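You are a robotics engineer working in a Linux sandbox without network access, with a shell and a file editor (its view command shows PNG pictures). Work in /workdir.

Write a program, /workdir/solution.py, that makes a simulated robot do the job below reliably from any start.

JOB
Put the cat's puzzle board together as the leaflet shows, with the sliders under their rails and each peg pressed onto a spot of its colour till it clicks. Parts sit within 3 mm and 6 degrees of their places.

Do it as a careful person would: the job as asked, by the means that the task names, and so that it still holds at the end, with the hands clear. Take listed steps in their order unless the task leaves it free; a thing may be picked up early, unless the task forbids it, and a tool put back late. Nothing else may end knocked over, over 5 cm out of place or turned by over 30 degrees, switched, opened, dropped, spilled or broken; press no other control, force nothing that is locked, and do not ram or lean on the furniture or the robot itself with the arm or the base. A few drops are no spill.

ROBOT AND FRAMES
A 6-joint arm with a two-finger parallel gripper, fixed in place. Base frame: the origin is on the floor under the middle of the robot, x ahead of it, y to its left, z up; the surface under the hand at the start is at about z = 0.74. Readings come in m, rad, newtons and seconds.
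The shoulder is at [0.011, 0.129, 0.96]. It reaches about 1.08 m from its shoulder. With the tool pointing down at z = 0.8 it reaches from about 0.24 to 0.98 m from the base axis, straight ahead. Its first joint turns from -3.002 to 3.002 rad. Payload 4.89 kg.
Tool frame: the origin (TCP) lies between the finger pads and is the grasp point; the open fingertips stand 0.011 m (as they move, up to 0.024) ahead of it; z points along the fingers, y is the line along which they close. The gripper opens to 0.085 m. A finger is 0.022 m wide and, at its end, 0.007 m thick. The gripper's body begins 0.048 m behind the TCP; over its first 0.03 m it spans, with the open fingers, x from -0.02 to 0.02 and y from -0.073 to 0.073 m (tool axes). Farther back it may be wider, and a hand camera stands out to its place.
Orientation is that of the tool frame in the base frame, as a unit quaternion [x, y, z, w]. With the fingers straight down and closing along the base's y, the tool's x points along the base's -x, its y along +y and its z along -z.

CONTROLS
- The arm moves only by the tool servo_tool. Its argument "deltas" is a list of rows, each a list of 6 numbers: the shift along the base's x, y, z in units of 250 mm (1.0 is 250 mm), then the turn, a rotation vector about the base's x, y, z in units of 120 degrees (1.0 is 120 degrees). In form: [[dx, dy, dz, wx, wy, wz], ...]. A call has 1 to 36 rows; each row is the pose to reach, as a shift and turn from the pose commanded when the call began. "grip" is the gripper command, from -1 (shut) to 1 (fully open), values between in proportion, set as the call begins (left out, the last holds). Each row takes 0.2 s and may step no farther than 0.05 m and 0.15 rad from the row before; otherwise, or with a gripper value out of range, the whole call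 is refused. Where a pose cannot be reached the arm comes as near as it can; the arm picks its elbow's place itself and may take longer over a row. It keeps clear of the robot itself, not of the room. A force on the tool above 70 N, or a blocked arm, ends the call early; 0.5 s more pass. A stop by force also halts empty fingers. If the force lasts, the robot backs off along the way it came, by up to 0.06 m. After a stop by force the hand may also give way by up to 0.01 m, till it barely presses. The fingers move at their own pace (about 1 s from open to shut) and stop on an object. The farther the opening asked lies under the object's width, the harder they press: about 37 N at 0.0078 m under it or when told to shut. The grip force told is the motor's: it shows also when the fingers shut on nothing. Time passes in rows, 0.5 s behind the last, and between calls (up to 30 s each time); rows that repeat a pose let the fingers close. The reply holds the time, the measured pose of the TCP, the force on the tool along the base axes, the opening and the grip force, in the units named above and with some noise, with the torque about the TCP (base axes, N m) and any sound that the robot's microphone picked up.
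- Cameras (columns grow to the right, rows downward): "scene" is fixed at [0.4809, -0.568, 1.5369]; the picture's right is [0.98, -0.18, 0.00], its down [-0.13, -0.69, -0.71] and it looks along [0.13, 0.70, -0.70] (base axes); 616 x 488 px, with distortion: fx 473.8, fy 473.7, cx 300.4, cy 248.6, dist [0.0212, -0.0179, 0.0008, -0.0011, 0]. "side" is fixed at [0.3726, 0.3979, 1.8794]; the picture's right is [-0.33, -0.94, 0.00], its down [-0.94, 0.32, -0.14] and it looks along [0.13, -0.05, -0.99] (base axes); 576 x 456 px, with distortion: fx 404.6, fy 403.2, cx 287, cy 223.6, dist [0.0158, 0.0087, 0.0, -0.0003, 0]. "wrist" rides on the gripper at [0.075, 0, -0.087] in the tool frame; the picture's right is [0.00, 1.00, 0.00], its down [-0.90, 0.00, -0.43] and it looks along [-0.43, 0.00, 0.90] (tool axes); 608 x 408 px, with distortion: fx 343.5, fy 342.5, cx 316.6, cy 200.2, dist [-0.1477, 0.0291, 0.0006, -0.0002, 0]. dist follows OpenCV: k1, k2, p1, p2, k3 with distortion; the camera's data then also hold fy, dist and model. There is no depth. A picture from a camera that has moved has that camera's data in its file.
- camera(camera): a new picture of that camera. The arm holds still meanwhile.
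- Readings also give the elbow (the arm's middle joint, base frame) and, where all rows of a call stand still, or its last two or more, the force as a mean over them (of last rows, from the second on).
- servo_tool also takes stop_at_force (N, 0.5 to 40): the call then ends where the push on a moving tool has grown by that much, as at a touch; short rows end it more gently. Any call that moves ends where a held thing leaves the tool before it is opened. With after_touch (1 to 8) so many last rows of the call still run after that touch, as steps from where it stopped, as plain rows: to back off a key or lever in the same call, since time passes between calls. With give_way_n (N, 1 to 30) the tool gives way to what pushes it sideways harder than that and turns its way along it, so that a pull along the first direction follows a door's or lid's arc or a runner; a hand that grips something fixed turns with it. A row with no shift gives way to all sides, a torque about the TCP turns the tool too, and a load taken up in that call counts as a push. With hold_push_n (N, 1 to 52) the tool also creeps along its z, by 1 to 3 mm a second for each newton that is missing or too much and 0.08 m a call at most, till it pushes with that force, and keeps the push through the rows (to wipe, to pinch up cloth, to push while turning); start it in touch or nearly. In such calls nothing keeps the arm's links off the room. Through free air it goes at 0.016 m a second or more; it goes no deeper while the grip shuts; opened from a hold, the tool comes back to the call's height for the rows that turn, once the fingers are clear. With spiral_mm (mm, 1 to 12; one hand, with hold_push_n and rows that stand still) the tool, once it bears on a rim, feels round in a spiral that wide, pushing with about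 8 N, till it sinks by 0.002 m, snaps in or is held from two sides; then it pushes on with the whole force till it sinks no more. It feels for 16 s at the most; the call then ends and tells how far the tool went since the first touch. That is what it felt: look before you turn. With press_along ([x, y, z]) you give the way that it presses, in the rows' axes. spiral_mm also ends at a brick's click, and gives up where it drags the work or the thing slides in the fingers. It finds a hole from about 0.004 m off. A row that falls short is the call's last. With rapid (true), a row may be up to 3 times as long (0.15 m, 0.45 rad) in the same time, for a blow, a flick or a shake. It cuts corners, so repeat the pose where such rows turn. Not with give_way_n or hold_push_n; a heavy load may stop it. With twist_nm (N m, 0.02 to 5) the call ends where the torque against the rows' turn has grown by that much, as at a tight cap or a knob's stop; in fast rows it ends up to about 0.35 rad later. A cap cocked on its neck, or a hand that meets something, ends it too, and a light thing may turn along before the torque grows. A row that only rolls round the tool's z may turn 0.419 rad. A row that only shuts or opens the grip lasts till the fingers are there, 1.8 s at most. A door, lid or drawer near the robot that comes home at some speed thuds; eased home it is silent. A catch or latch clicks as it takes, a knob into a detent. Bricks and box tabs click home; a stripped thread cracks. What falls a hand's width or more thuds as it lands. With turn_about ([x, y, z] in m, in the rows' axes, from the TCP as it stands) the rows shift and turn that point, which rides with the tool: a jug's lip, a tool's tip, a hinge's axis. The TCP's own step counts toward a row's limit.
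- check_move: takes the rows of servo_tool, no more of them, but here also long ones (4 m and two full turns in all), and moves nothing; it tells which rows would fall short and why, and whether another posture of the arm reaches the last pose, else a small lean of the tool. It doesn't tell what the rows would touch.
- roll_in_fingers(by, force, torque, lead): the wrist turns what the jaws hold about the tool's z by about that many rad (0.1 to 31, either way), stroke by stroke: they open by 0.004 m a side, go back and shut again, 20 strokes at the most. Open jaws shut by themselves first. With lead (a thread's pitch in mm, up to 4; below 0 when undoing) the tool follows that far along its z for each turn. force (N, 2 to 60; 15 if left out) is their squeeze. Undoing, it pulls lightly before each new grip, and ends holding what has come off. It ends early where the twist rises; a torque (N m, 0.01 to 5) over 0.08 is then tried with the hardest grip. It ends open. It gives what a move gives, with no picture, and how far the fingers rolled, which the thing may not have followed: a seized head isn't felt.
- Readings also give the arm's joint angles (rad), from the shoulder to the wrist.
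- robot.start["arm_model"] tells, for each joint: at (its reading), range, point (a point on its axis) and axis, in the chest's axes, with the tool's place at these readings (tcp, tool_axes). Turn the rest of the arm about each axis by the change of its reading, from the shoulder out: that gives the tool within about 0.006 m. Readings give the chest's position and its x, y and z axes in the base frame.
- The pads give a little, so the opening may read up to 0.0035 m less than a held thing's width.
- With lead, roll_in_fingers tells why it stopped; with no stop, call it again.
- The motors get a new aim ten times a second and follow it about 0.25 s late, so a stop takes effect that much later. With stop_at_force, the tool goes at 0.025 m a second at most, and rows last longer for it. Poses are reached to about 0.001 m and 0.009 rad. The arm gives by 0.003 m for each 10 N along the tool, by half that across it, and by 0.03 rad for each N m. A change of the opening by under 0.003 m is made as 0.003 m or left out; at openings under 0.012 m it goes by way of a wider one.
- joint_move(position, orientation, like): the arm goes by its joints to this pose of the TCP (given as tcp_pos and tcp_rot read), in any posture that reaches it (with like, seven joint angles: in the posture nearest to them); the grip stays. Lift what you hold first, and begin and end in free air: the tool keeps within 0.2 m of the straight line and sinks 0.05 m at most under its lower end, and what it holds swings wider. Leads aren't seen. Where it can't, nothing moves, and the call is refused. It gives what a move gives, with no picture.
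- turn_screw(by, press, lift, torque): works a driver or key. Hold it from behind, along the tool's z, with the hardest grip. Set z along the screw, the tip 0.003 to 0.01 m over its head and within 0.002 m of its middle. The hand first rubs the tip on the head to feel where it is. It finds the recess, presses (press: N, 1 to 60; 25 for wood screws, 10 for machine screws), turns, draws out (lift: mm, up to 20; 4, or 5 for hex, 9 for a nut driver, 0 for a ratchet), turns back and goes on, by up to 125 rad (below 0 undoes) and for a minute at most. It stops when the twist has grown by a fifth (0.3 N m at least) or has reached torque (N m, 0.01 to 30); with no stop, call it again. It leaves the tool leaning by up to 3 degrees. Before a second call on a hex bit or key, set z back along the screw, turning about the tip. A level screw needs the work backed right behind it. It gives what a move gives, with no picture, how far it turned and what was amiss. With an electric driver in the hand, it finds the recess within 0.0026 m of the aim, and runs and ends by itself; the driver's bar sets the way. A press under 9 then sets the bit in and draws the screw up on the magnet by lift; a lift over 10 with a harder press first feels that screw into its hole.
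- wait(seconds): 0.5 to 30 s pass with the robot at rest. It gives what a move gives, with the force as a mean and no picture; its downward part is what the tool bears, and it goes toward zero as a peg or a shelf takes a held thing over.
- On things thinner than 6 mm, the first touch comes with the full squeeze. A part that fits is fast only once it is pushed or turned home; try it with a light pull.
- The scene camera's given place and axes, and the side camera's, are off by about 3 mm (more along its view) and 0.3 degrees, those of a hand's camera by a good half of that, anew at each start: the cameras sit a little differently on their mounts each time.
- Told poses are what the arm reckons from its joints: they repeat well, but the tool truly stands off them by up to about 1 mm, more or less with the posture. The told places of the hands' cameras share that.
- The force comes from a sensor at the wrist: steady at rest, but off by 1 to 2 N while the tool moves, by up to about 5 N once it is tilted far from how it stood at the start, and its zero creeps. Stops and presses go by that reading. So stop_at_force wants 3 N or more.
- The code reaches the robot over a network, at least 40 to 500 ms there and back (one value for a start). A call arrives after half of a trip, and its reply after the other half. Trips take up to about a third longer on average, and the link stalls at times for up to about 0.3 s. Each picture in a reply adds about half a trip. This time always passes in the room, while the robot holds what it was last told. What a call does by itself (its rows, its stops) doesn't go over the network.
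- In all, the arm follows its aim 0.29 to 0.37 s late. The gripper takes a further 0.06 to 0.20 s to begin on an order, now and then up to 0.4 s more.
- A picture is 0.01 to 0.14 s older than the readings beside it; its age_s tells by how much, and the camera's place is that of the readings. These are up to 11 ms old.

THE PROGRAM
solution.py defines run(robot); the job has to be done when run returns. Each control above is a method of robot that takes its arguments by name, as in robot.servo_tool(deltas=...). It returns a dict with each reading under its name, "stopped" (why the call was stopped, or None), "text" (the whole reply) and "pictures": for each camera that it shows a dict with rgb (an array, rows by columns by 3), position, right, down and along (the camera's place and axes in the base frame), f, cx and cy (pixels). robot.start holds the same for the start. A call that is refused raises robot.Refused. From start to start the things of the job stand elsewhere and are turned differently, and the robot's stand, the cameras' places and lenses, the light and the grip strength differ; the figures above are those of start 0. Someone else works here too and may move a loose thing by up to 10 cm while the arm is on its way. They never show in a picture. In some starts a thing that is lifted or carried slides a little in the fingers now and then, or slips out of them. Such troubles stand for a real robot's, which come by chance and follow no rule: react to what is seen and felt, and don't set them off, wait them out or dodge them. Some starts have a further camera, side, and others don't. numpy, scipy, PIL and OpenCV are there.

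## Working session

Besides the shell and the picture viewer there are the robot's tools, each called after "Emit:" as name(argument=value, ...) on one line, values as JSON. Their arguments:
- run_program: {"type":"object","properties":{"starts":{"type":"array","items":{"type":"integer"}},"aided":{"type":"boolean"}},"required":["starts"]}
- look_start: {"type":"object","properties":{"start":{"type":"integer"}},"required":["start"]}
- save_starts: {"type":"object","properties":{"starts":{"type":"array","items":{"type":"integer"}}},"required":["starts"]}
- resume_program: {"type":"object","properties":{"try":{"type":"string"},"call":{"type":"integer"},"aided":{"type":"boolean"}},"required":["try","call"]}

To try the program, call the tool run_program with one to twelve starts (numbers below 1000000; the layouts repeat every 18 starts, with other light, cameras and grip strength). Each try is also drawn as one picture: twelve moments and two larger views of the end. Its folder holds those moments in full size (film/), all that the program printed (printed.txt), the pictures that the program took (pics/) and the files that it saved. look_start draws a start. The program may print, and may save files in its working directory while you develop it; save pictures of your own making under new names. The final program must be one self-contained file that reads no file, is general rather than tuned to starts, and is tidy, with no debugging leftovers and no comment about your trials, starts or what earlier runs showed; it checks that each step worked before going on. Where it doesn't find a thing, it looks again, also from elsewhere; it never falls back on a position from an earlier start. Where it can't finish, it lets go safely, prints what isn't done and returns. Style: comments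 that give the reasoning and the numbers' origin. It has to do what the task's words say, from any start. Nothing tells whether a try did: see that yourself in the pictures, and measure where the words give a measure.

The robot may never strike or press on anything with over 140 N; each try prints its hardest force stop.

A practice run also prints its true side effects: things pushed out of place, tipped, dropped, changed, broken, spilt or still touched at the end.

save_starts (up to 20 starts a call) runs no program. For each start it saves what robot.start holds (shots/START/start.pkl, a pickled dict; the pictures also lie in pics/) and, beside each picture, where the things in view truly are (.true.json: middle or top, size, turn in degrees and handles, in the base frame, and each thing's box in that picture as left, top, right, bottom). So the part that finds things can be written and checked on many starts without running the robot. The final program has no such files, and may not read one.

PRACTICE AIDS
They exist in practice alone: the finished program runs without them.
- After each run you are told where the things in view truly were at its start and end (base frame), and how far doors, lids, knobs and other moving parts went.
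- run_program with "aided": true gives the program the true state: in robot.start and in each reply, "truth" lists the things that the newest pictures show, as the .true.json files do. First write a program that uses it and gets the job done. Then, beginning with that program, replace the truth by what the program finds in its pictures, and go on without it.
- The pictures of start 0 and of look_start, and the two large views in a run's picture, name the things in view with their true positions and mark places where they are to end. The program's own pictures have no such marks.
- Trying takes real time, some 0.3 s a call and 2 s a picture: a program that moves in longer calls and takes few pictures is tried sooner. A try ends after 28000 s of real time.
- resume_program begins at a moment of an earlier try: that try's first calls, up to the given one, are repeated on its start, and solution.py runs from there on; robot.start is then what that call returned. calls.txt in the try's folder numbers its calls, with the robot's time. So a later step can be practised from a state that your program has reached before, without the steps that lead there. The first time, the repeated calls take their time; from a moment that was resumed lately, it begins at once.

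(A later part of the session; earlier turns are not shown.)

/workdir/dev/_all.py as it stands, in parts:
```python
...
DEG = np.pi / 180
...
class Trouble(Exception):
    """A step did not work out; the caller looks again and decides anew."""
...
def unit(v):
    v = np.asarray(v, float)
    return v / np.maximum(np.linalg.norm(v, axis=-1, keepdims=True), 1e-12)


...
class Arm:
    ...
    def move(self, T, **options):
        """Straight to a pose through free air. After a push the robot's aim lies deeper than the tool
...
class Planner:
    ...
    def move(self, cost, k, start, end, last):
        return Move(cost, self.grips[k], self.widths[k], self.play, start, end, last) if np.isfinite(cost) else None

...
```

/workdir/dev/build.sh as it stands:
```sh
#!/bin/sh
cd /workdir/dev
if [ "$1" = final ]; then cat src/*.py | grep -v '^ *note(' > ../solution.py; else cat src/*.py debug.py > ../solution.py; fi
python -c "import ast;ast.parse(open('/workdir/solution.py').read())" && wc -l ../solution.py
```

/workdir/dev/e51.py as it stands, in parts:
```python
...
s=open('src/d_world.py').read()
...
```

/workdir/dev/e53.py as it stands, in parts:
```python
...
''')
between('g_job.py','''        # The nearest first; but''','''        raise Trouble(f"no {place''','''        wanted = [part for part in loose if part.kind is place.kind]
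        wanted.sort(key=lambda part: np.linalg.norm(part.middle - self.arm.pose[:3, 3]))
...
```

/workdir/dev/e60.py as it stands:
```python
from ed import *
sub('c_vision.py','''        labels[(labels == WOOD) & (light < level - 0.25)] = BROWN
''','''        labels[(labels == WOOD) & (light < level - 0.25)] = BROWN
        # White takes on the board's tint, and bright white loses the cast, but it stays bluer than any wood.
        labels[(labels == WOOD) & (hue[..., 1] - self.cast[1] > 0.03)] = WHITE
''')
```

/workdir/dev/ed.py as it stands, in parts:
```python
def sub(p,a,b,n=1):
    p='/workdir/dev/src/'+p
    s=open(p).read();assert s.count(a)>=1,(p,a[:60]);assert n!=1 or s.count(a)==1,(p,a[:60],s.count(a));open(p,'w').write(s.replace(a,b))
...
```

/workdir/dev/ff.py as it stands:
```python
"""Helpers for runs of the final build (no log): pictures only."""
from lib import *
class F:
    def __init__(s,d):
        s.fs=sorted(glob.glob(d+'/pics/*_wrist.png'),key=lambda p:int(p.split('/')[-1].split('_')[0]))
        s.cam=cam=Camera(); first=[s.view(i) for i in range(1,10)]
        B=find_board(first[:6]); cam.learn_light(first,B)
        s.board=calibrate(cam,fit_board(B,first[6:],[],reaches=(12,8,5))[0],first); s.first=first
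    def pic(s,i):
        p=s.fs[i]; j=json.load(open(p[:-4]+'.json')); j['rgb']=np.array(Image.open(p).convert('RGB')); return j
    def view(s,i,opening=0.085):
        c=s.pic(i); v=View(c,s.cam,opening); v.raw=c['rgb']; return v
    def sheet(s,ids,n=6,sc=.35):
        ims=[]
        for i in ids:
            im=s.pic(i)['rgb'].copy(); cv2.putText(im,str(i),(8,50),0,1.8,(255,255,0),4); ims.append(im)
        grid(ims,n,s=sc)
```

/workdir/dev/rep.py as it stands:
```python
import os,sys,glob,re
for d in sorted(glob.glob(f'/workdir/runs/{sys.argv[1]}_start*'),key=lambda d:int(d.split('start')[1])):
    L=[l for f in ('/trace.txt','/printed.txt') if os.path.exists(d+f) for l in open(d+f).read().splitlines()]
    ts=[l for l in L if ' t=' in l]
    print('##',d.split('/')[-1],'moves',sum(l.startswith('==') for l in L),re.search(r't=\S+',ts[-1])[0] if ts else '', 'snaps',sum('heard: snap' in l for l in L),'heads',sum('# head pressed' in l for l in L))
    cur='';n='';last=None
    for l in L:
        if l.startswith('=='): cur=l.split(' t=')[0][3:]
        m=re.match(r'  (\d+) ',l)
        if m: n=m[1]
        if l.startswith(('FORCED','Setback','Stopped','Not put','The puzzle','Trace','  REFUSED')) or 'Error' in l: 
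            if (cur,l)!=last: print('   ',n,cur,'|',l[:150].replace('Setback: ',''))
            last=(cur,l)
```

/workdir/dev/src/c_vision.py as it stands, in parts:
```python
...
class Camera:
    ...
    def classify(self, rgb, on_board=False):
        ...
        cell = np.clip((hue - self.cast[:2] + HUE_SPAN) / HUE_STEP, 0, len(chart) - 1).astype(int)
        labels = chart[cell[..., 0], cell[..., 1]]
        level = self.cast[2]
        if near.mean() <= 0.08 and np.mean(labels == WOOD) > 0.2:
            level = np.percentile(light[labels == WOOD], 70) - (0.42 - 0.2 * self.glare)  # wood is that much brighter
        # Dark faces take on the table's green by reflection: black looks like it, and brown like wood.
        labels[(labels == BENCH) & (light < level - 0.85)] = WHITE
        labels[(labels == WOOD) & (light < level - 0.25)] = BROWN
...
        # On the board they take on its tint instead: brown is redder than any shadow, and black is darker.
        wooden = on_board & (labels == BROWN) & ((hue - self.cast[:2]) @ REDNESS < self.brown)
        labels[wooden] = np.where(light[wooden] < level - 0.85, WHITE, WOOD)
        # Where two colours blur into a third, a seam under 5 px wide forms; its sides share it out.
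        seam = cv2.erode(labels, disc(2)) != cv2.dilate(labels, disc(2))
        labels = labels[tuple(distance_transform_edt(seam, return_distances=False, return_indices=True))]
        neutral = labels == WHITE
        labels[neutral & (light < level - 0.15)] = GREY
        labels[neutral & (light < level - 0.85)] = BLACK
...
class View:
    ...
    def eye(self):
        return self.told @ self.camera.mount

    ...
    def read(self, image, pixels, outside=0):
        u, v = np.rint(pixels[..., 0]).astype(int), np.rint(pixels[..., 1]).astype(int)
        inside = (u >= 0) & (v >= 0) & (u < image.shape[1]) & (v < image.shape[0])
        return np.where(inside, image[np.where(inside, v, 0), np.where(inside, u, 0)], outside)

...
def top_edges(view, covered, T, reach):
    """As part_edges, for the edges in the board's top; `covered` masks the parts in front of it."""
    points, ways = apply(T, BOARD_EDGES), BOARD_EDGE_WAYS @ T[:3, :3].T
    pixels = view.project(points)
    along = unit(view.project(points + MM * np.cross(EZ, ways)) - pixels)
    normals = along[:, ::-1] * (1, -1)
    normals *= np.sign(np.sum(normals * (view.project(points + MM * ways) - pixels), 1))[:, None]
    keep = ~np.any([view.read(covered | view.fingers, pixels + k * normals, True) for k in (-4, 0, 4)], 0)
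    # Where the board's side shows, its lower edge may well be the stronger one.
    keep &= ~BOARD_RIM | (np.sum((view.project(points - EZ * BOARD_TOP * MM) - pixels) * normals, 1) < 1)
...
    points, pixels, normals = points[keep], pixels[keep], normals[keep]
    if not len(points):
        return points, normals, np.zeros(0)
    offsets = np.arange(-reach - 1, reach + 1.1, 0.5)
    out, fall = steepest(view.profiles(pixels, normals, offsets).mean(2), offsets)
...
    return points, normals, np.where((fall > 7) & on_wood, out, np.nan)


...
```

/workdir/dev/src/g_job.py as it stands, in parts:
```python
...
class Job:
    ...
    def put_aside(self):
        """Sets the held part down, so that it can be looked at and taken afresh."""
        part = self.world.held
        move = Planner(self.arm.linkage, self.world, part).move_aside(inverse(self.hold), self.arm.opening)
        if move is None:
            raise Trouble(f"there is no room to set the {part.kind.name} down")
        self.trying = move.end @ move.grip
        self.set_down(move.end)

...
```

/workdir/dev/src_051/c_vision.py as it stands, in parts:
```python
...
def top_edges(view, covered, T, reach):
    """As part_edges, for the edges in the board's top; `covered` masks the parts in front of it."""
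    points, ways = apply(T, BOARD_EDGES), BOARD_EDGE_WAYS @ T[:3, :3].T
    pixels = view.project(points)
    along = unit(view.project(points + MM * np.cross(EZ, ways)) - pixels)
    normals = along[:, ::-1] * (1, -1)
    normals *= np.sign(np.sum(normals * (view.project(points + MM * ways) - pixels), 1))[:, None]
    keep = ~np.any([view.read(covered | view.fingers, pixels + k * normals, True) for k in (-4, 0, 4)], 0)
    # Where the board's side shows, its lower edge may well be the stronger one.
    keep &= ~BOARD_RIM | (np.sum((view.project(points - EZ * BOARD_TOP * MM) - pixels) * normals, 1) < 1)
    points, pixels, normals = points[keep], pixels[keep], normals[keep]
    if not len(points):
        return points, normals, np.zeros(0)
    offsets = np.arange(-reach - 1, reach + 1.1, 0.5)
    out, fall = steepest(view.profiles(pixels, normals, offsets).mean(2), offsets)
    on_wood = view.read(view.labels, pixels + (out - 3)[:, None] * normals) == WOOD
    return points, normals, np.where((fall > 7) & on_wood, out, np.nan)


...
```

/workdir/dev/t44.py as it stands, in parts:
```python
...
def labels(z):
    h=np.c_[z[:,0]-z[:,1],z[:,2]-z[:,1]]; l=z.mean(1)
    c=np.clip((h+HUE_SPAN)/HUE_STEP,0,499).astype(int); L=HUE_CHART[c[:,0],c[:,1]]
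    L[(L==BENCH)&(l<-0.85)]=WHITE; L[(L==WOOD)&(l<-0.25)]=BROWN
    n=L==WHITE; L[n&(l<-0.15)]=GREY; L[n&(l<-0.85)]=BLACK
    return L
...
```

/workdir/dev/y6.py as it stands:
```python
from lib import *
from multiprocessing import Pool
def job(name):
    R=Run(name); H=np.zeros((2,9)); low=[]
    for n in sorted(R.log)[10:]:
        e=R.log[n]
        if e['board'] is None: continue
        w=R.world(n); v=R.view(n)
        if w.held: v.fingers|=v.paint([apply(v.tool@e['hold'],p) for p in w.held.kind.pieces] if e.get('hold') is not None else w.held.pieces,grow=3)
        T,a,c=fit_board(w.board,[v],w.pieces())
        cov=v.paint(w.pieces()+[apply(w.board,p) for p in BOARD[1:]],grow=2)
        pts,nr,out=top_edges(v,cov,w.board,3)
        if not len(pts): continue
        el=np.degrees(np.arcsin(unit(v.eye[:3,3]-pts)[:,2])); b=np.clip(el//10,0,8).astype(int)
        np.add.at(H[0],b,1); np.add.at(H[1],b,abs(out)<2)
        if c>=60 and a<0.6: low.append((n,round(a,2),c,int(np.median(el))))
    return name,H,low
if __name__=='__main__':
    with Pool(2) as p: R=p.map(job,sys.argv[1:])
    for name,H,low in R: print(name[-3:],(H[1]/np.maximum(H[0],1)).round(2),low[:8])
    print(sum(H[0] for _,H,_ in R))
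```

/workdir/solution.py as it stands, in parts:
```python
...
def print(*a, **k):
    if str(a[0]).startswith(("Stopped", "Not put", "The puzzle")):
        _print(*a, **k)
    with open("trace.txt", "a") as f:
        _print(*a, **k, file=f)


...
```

View /workdir/dev/v/p.png

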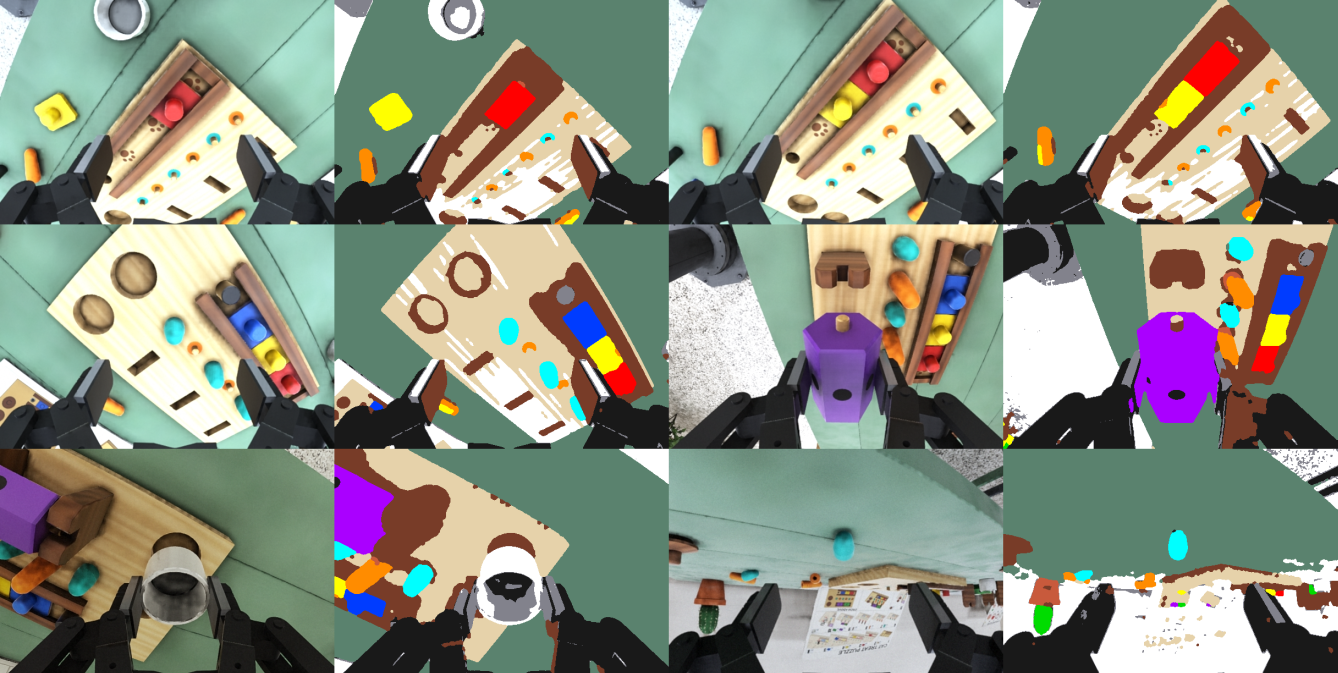

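```bash
cd /workdir/dev; grep -n "bluer\|on_wood" src/c_vision.py; cat > e63.py <<'E'
from ed import *
sub('c_vision.py','''        # White takes on the board's tint, and bright white loses the cast, but it stays bluer than any wood.
        labels[(labels == WOOD) & (hue[..., 1] - self.cast[1] > 0.03)] = WHITE
''','''        # White takes on the board's tint, and loses the cast where it is bright, but it stays bluer than wood.
        # Where the green is overexposed, that means that the blue is so too.
        bluer = np.where(rgb[..., 1] < 250, hue[..., 1] - self.cast[1] > 0.03, rgb[..., 2] > 250)
        labels[(labels == WOOD) & bluer] = WHITE
''')
sub('c_vision.py','''    points, pixels, normals = points[keep], pixels[keep], normals[keep]
''','''    keep &= unit(view.eye[:3, 3] - points)[:, 2] > np.sin(20 * DEG)  # seen any flatter, the top is all sheen
    points, pixels, normals = points[keep], pixels[keep], normals[keep]
''')
sub('c_vision.py','''    on_wood = view.read(view.labels, pixels + (out - 3)[:, None] * normals) == WOOD
''','''    on_wood = np.isin(view.read(view.labels, pixels + (out - 3)[:, None] * normals), (WOOD, WHITE))  # or overexposed
''')
sub('g_job.py','''            raise Trouble(f"there is no room to set the {part.kind.name} down")
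''','''            raise Trouble(f"there is no room to set the {part.kind.name} down")
        self.trying = move.end @ move.grip
''')
E
python e63.py; OMP_NUM_THREADS=1 python y6.py 052_start{231,259,280,263,247,234}; OMP_NUM_THREADS=1 python audit.py "cup,cover,stop pin,blue slider,green drum" 052 | cut -c1-260
```

```text
60:        # White takes on the board's tint, and bright white loses the cast, but it stays bluer than any wood.
229:    on_wood = view.read(view.labels, pixels + (out - 3)[:, None] * normals) == WOOD
230:    return points, normals, np.where((fall > 7) & on_wood, out, np.nan)
231 [0.   0.   1.   0.97 0.71 0.96 0.99 0.96 0.92] []
259 [0.   0.   0.99 1.   0.94 0.96 0.91 0.93 0.97] [(585, np.float64(0.32), 130, 47)]
280 [0.   0.   0.95 0.99 0.96 0.96 0.91 0.94 0.86] [(499, np.float64(0.31), 129, 47)]
263 [0.   0.   0.99 0.98 0.96 0.96 0.9  0.95 0.82] [(474, np.float64(0.32), 134, 48)]
247 [0.   0.   0.98 0.99 0.98 0.96 0.94 0.98 0.95] [(463, np.float64(0.5), 64, 55), (503, np.float64(0.57), 130, 52)]
234 [0.   0.   1.   0.99 0.93 0.95 0.94 0.95 0.87] [(444, np.float64(0.59), 164, 47), (466, np.float64(0.32), 130, 46), (508, np.float64(0.56), 124, 50)]
[    0.     0.   597. 11192. 21005. 20384. 13028.  7818.  3162.]multiprocessing.pool.RemoteTraceback: 
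"""
Traceback (most recent call last):
  File "/workdir/dev/audit.py", line 6, in job
    f=F(d); B=f.board; aims={}
  File "/workdir/dev/ff.py", line 6, in __init__
    s.cam=cam=Camera(); first=[s.view(i) for i in range(1,10)]
                               ~~~~~~^^^
  File "/workdir/dev/ff.py", line 12, in view
    c=s.pic(i); v=View(c,s.cam,opening); v.raw=c['rgb']; return v
  File "/workdir/dev/ff.py", line 10, in pic
    p=s.fs[i]; j=json.load(open(p[:-4]+'.json')); j['rgb']=np.array(Image.open(p).convert('RGB')); return j
      ~~~~^^^
IndexError: list index out of range
"""

The above exception was the direct cause of the following exception:

Traceback (most recent call last):
  File "/workdir/dev/audit.py", line 28, in <module>
    with Pool(2) as p: R=[r for r in p.map(job,ds) if r]
                                     ~~~~~^^^^^^^^
IndexError: list index out of range
```

```bash
cd /workdir/dev; sed -i "s|    with Pool(2) as p: R=\[r for r in p.map(job,ds) if r\]|    ds=[d for d in ds if os.path.exists(d+'/pics')]\n    with Pool(2) as p: R=[r for r in p.map(job,ds) if r]|" audit.py; OMP_NUM_THREADS=1 python audit.py "cup,cover,stop pin,blue slider,green drum" 052 | cut -c1-290; OMP_NUM_THREADS=1 python audit2.py 052 | cut -c1-200; for d in ../runs/052_*; do echo ${d##*start} $(grep "# board" $d/trace.txt | awk '$NF>=40{print $(NF-1)}' | sort -n | head -3) held $(grep "# held" $d/trace.txt | awk '{print $(NF-3)}' | sort -n | head -3) new $(grep "# new" $d/trace.txt | head -20 | awk '{print $(NF-2)}' | sort -n | head -4); done
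```

```text
blue slider    n=34 presence lowest 0.90(276) 0.91(117) 0.93(100) 0.93(259) med 0.97 none 0 | agreement 0.44(259) 0.44(323) 0.45(280) 0.49(105) 0.49(325) 0.52(102) med 0.65 | out: []
stop pin       n=34 presence lowest 1.00(100) 1.00(102) 1.00(103) 1.00(104) med 1.00 none 0 | agreement 0.57(276) 0.57(302) 0.58(110) 0.58(103) 0.59(321) 0.60(247) med 0.64 | out: []
green drum     n=32 presence lowest 0.93(322) 0.94(105) 0.95(112) 0.95(103) med 0.98 none 0 | agreement 0.65(324) 0.69(327) 0.72(247) 0.74(319) 0.76(322) 0.79(302) med 0.85 | out: []
cup            n=67 presence lowest 0.97(104) 0.99(104) 0.99(106) 1.00(100) med 1.00 none 0 | agreement 0.89(104) 0.96(276) 0.96(106) 0.98(117) 0.98(323) 0.98(105) med 1.00 | out: [('106', 16, [1.4, 1.8, 8.1])]
cover          n=64 presence lowest 0.98(283) 0.98(117) 0.99(205) 0.99(276) med 1.00 none 0 | agreement 0.83(302) 0.83(322) 0.85(104) 0.86(319) 0.87(117) 0.87(247) med 0.93 | out: []
red slider     n=11 presence 0.98(271) 0.98(276) 0.99(205) none 0 | agreement 0.57(283) 0.59(247) 0.68(271) 0.68(280) 0.74(205) med 0.75 | out: []
yellow slider  n=11 presence 0.94(276) 0.95(271) 0.95(280) none 0 | agreement 0.74(283) 0.75(254) 0.75(259) 0.75(271) 0.77(295) med 0.78 | out: []
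blue slider    n=11 presence 0.96(280) 0.97(205) 0.97(259) none 0 | agreement 0.72(283) 0.73(280) 0.74(234) 0.76(247) 0.76(271) med 0.76 | out: []
stop pin       n=11 presence 0.94(283) 0.95(234) 0.99(247) none 0 | agreement 0.57(283) 0.60(247) 0.63(234) 0.63(259) 0.65(271) med 0.66 | out: []
teal peg       n=33 presence 0.99(259) 0.99(276) 1.00(205) none 0 | agreement 1.00(205) 1.00(205) 1.00(205) 1.00(234) 1.00(234) med 1.00 | out: []
orange peg     n=33 presence 1.00(205) 1.00(205) 1.00(205) none 0 | agreement 1.00(205) 1.00(205) 1.00(205) 1.00(234) 1.00(234) med 1.00 | out: []
upright        n=33 presence 0.91(234) 0.94(283) 0.97(247) none 8 | agreement 0.36(283) 0.43(247) 0.43(254) 0.49(276) 0.50(234) med 0.72 | out: []
purple drum    n=11 presence 0.93(205) 0.93(295) 0.96(283) none 0 | agreement 0.81(247) 0.82(283) 0.83(234) 0.84(254) 0.84(205) med 0.84 | out: []
green drum     n=11 presence 0.95(271) 0.97(295) 0.97(205) none 0 | agreement 0.69(234) 0.72(247) 0.73(263) 0.74(271) 0.75(254) med 0.76 | out: []
cup            n=22 presence  none 22 | agreement 1.00(205) 1.00(205) 1.00(234) 1.00(234) 1.00(247) med 1.00 | out: []
cover          n=22 presence 0.94(205) 0.95(295) 0.96(295) none 0 | agreement 0.79(247) 0.84(205) 0.84(271) 0.85(283) 0.86(254) med 0.90 | out: []
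205 0.95 0.96 0.98 held 0.87 0.89 0.91 new 0.0 0.81 0.83 0.85
231 0.95 0.95 0.96 held 1.0 1.0 1.0 new 0.56 0.58 0.86 0.89
234 0.85 0.89 0.89 held 0.72 0.85 0.89 new 0.23 0.38 0.76 0.84
247 0.72 0.74 0.9 held 0.75 0.81 0.92 new 0.0 0.81 0.86 0.88
254 0.93 0.95 0.96 held 0.83 0.89 0.91 new 0.0 0.78 0.83 0.85
259 0.91 0.94 0.94 held 0.79 0.87 0.89 new 0.0 0.77 0.82 0.84
263 0.66 0.67 0.74 held 0.86 0.87 0.91 new 0.57 0.75 0.81 0.83
271 0.91 0.96 0.98 held 0.86 0.9 0.91 new 0.6 0.75 0.85 0.92
276 0.94 0.96 0.98 held 0.74 0.79 0.87 new 0.12 0.39 0.79 0.79
280 0.85 0.94 0.96 held 0.76 0.88 0.9 new 0.29 0.75 0.81 0.82
283 0.94 0.94 0.95 held 0.83 0.83 0.91 new 0.0 0.79 0.85 0.86
295 0.89 0.91 0.92 held 0.85 0.85 0.88 new 0.0 0.81 0.82 0.83
```

```bash
cd /workdir/dev; ./build.sh
```

```text
2169 ../solution.py
```

Emit:
run_program(starts=[318,231,263], aided=true)

```text
start 318: the program ran to its end; ended at 1296 s after 696 calls; force stops 0; side effects: none; picture: runs/053_start318/film.png
truly, at the start (base frame, m): puzzle board middle [0.761, -0.063, 0.758], turned -95.0 degrees; red slider middle [0.843, -0.514, 0.753], turned 121.0 degrees; yellow slider middle [0.576, -0.025, 0.753], turned 60.0 degrees; blue slider middle [0.726, -0.533, 0.753], turned -93.0 degrees; stop pin middle [0.929, 0.024, 0.761], turned 139.0 degrees; notched upright middle [0.751, 0.313, 0.782], turned 24.0 degrees; notched upright middle [0.641, 0.264, 0.782], turned -173.0 degrees; notched upright middle [0.594, 0.376, 0.782], turned -173.0 degrees; green treat drum middle [0.699, 0.164, 0.759], turned -89.0 degrees; purple treat drum middle [0.96, 0.298, 0.759], turned 82.0 degrees; treat cup middle [0.77, 0.231, 0.758], turned -24.0 degrees; cup cover middle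 [0.689, -0.305, 0.755], turned -28.0 degrees; treat cup middle [0.941, 0.172, 0.758], turned -28.0 degrees; cup cover middle [0.595, -0.419, 0.755], turned 136.0 degrees; tall orange peg middle [0.999, -0.062, 0.75], turned 102.0 degrees; short teal peg middle [0.928, -0.124, 0.75], turned 0.0 degrees
truly, at the end (base frame, m): puzzle board middle [0.76, -0.062, 0.758], turned -95.0 degrees; red slider middle [0.704, 0.047, 0.777], turned 86.0 degrees; yellow slider middle [0.7, -0.004, 0.777], turned 86.0 degrees; blue slider middle [0.697, -0.054, 0.777], turned -95.0 degrees; stop pin middle [0.692, -0.105, 0.768], turned 119.0 degrees; notched upright middle [0.827, -0.021, 0.789], turned 85.0 degrees; notched upright middle [0.834, 0.06, 0.789], turned 85.0 degrees; notched upright middle [0.821, -0.103, 0.789], turned -95.0 degrees; green treat drum middle [0.83, 0.02, 0.819], turned 86.0 degrees; purple treat drum middle [0.824, -0.062, 0.82], turned 85.0 degrees; treat cup middle [0.748, -0.179, 0.765], turned -58.0 degrees; cup cover middle [0.812, -0.184, 0.791], turned -5.0 degrees; treat cup middle [0.813, -0.185, 0.765], turned -44.0 degrees; cup cover middle [0.749, -0.179, 0.791], turned 161.0 degrees; tall orange peg middle [0.773, 0.072, 0.793], turned 22.0 degrees; short teal peg middle [0.764, -0.038, 0.781], turned 167.0 degrees
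The puzzle is put together.

start 231: the program ran to its end; ended at 1082 s after 566 calls; force stops 0; side effects: none; picture: runs/053_start231/film.png
truly, at the start (base frame, m): puzzle board middle [0.776, 0.045, 0.758], turned -93.0 degrees; red slider middle [0.581, -0.339, 0.753], turned -64.0 degrees; yellow slider middle [0.573, -0.128, 0.753], turned 62.0 degrees; blue slider middle [0.695, -0.232, 0.753], turned -36.0 degrees; stop pin middle [0.631, 0.111, 0.761], turned -51.0 degrees; notched upright middle [0.759, 0.562, 0.782], turned -96.0 degrees; notched upright middle [0.77, 0.401, 0.782], turned -147.0 degrees; notched upright middle [0.668, 0.436, 0.782], turned -161.0 degrees; green treat drum middle [0.746, 0.466, 0.759], turned -8.0 degrees; purple treat drum middle [0.896, 0.323, 0.759], turned 22.0 degrees; treat cup middle [0.67, 0.321, 0.758], turned 141.0 degrees; cup cover middle [0.548, 0.131, 0.755], turned -72.0 degrees; treat cup middle [0.577, 0.309, 0.758], turned -139.0 degrees; cup cover middle [0.694, -0.403, 0.755], turned -58.0 degrees; tall orange peg middle [0.837, -0.165, 0.75], turned 28.0 degrees; short teal peg middle [0.593, -0.238, 0.75], turned -149.0 degrees
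truly, at the end (base frame, m): puzzle board middle [0.774, 0.045, 0.758], turned -93.0 degrees; red slider middle [0.716, 0.152, 0.777], turned -93.0 degrees; yellow slider middle [0.713, 0.101, 0.777], turned 87.0 degrees; blue slider middle [0.711, 0.051, 0.777], turned -93.0 degrees; stop pin middle [0.708, 0.001, 0.768], turned -68.0 degrees; notched upright middle [0.836, 0.006, 0.789], turned -93.0 degrees; notched upright middle [0.845, 0.17, 0.789], turned -93.0 degrees; notched upright middle [0.841, 0.088, 0.789], turned 87.0 degrees; green treat drum middle [0.843, 0.129, 0.819], turned 87.0 degrees; purple treat drum middle [0.838, 0.047, 0.819], turned -93.0 degrees; treat cup middle [0.831, -0.076, 0.765], turned 109.0 degrees; cup cover middle [0.83, -0.076, 0.791], turned -90.0 degrees; treat cup middle [0.766, -0.072, 0.765], turned -172.0 degrees; cup cover middle [0.766, -0.072, 0.791], turned -31.0 degrees; tall orange peg middle [0.783, 0.18, 0.793], turned -96.0 degrees; short teal peg middle [0.778, 0.069, 0.781], turned 102.0 degrees
The puzzle is put together.

start 263: the program ran to its end; ended at 1051 s after 610 calls; force stops 0; side effects: none; picture: runs/053_start263/film.png
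truly, at the start (base frame, m): puzzle board middle [0.84, 0.05, 0.758], turned -90.0 degrees; red slider middle [0.651, -0.288, 0.753], turned 142.0 degrees; yellow slider middle [0.67, 0.037, 0.753], turned 65.0 degrees; blue slider middle [0.688, -0.206, 0.753], turned -109.0 degrees; stop pin middle [0.632, -0.138, 0.761], turned -110.0 degrees; notched upright middle [0.704, 0.27, 0.782], turned 6.0 degrees; notched upright middle [0.766, 0.559, 0.782], turned 76.0 degrees; notched upright middle [1.003, 0.366, 0.782], turned 120.0 degrees; green treat drum middle [0.715, 0.352, 0.759], turned 71.0 degrees; purple treat drum middle [0.857, 0.417, 0.759], turned 93.0 degrees; treat cup middle [0.681, 0.193, 0.758], turned 5.0 degrees; cup cover middle [0.756, -0.48, 0.755], turned 87.0 degrees; treat cup middle [0.706, 0.473, 0.758], turned 76.0 degrees; cup cover middle [1.064, -0.289, 0.755], turned 178.0 degrees; tall orange peg middle [1.01, 0.039, 0.75], turned 97.0 degrees; short teal peg middle [0.679, -0.437, 0.75], turned -11.0 degrees
truly, at the end (base frame, m): puzzle board middle [0.84, 0.05, 0.758], turned -90.0 degrees; red slider middle [0.776, 0.155, 0.777], turned 90.0 degrees; yellow slider middle [0.777, 0.104, 0.777], turned 91.0 degrees; blue slider middle [0.777, 0.054, 0.777], turned -91.0 degrees; stop pin middle [0.776, 0.003, 0.768], turned -96.0 degrees; notched upright middle [0.904, 0.178, 0.789], turned -90.0 degrees; notched upright middle [0.904, 0.014, 0.789], turned 90.0 degrees; notched upright middle [0.905, 0.096, 0.789], turned 90.0 degrees; green treat drum middle [0.905, 0.137, 0.82], turned 90.0 degrees; purple treat drum middle [0.905, 0.056, 0.819], turned -90.0 degrees; treat cup middle [0.903, -0.067, 0.765], turned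 -10.0 degrees; cup cover middle [0.839, -0.067, 0.791], turned 117.0 degrees; treat cup middle [0.838, -0.067, 0.765], turned 31.0 degrees; cup cover middle [0.902, -0.068, 0.791], turned 176.0 degrees; tall orange peg middle [0.842, 0.111, 0.793], turned -97.0 degrees; short teal peg middle [0.842, 0.0, 0.781], turned 172.0 degrees
The puzzle is put together.
```

```bash
cd /workdir/dev; python rep.py 053 | cut -c1-130; cp -r src src_054; ./build.sh final; cp ../solution.py final_054.py; awk 'length>120' ../solution.py | wc -l; grep -n "note(\|truth\|open(\|pickle" ../solution.py; cat > lint.py <<'E'
import ast,re
src=open('/workdir/solution.py').read(); t=ast.parse(src)
for f in ast.walk(t):
    if isinstance(f,ast.FunctionDef):
        st={n.id for n in ast.walk(f) if isinstance(n,ast.Name) and isinstance(n.ctx,ast.Store)}|{a.arg for a in f.args.args}
        ld={n.id for n in ast.walk(f) if isinstance(n,ast.Name) and isinstance(n.ctx,ast.Load)}
        if st-ld-{'_','self'}: print(f.name,st-ld-{'_','self'})
names={n.name for n in ast.walk(t) if isinstance(n,(ast.FunctionDef,ast.ClassDef))}|{n.id for s in t.body if isinstance(s,ast.Assign) for n in ast.walk(s) if isinstance(n,ast.Name) and isinstance(n.ctx,ast.Store)}|{a.name for s in t.body if isinstance(s,ast.ImportFrom) for a in s.names}
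print('used once:',[n for n in names if len(re.findall(r'\b'+n+r'\b',src))<2])
E
python lint.py
```

```text
## 053_start231 moves 27 t=1082.0 snaps 6 heads 0
    566 cover | The puzzle is put together.
## 053_start263 moves 30 t=1051.2 snaps 6 heads 0
    610 cover | The puzzle is put together.
## 053_start318 moves 33 t=1296.4 snaps 6 heads 0
    462 upright | the upright doesn't find its way in
    514 purple drum | stopped in row 4: the held thing left the tool; the commanded pose is now the measured one
    636 cover | the jaws didn't get the cover
    696 cover | The puzzle is put together.
2061 ../solution.py
0
used once: []
```

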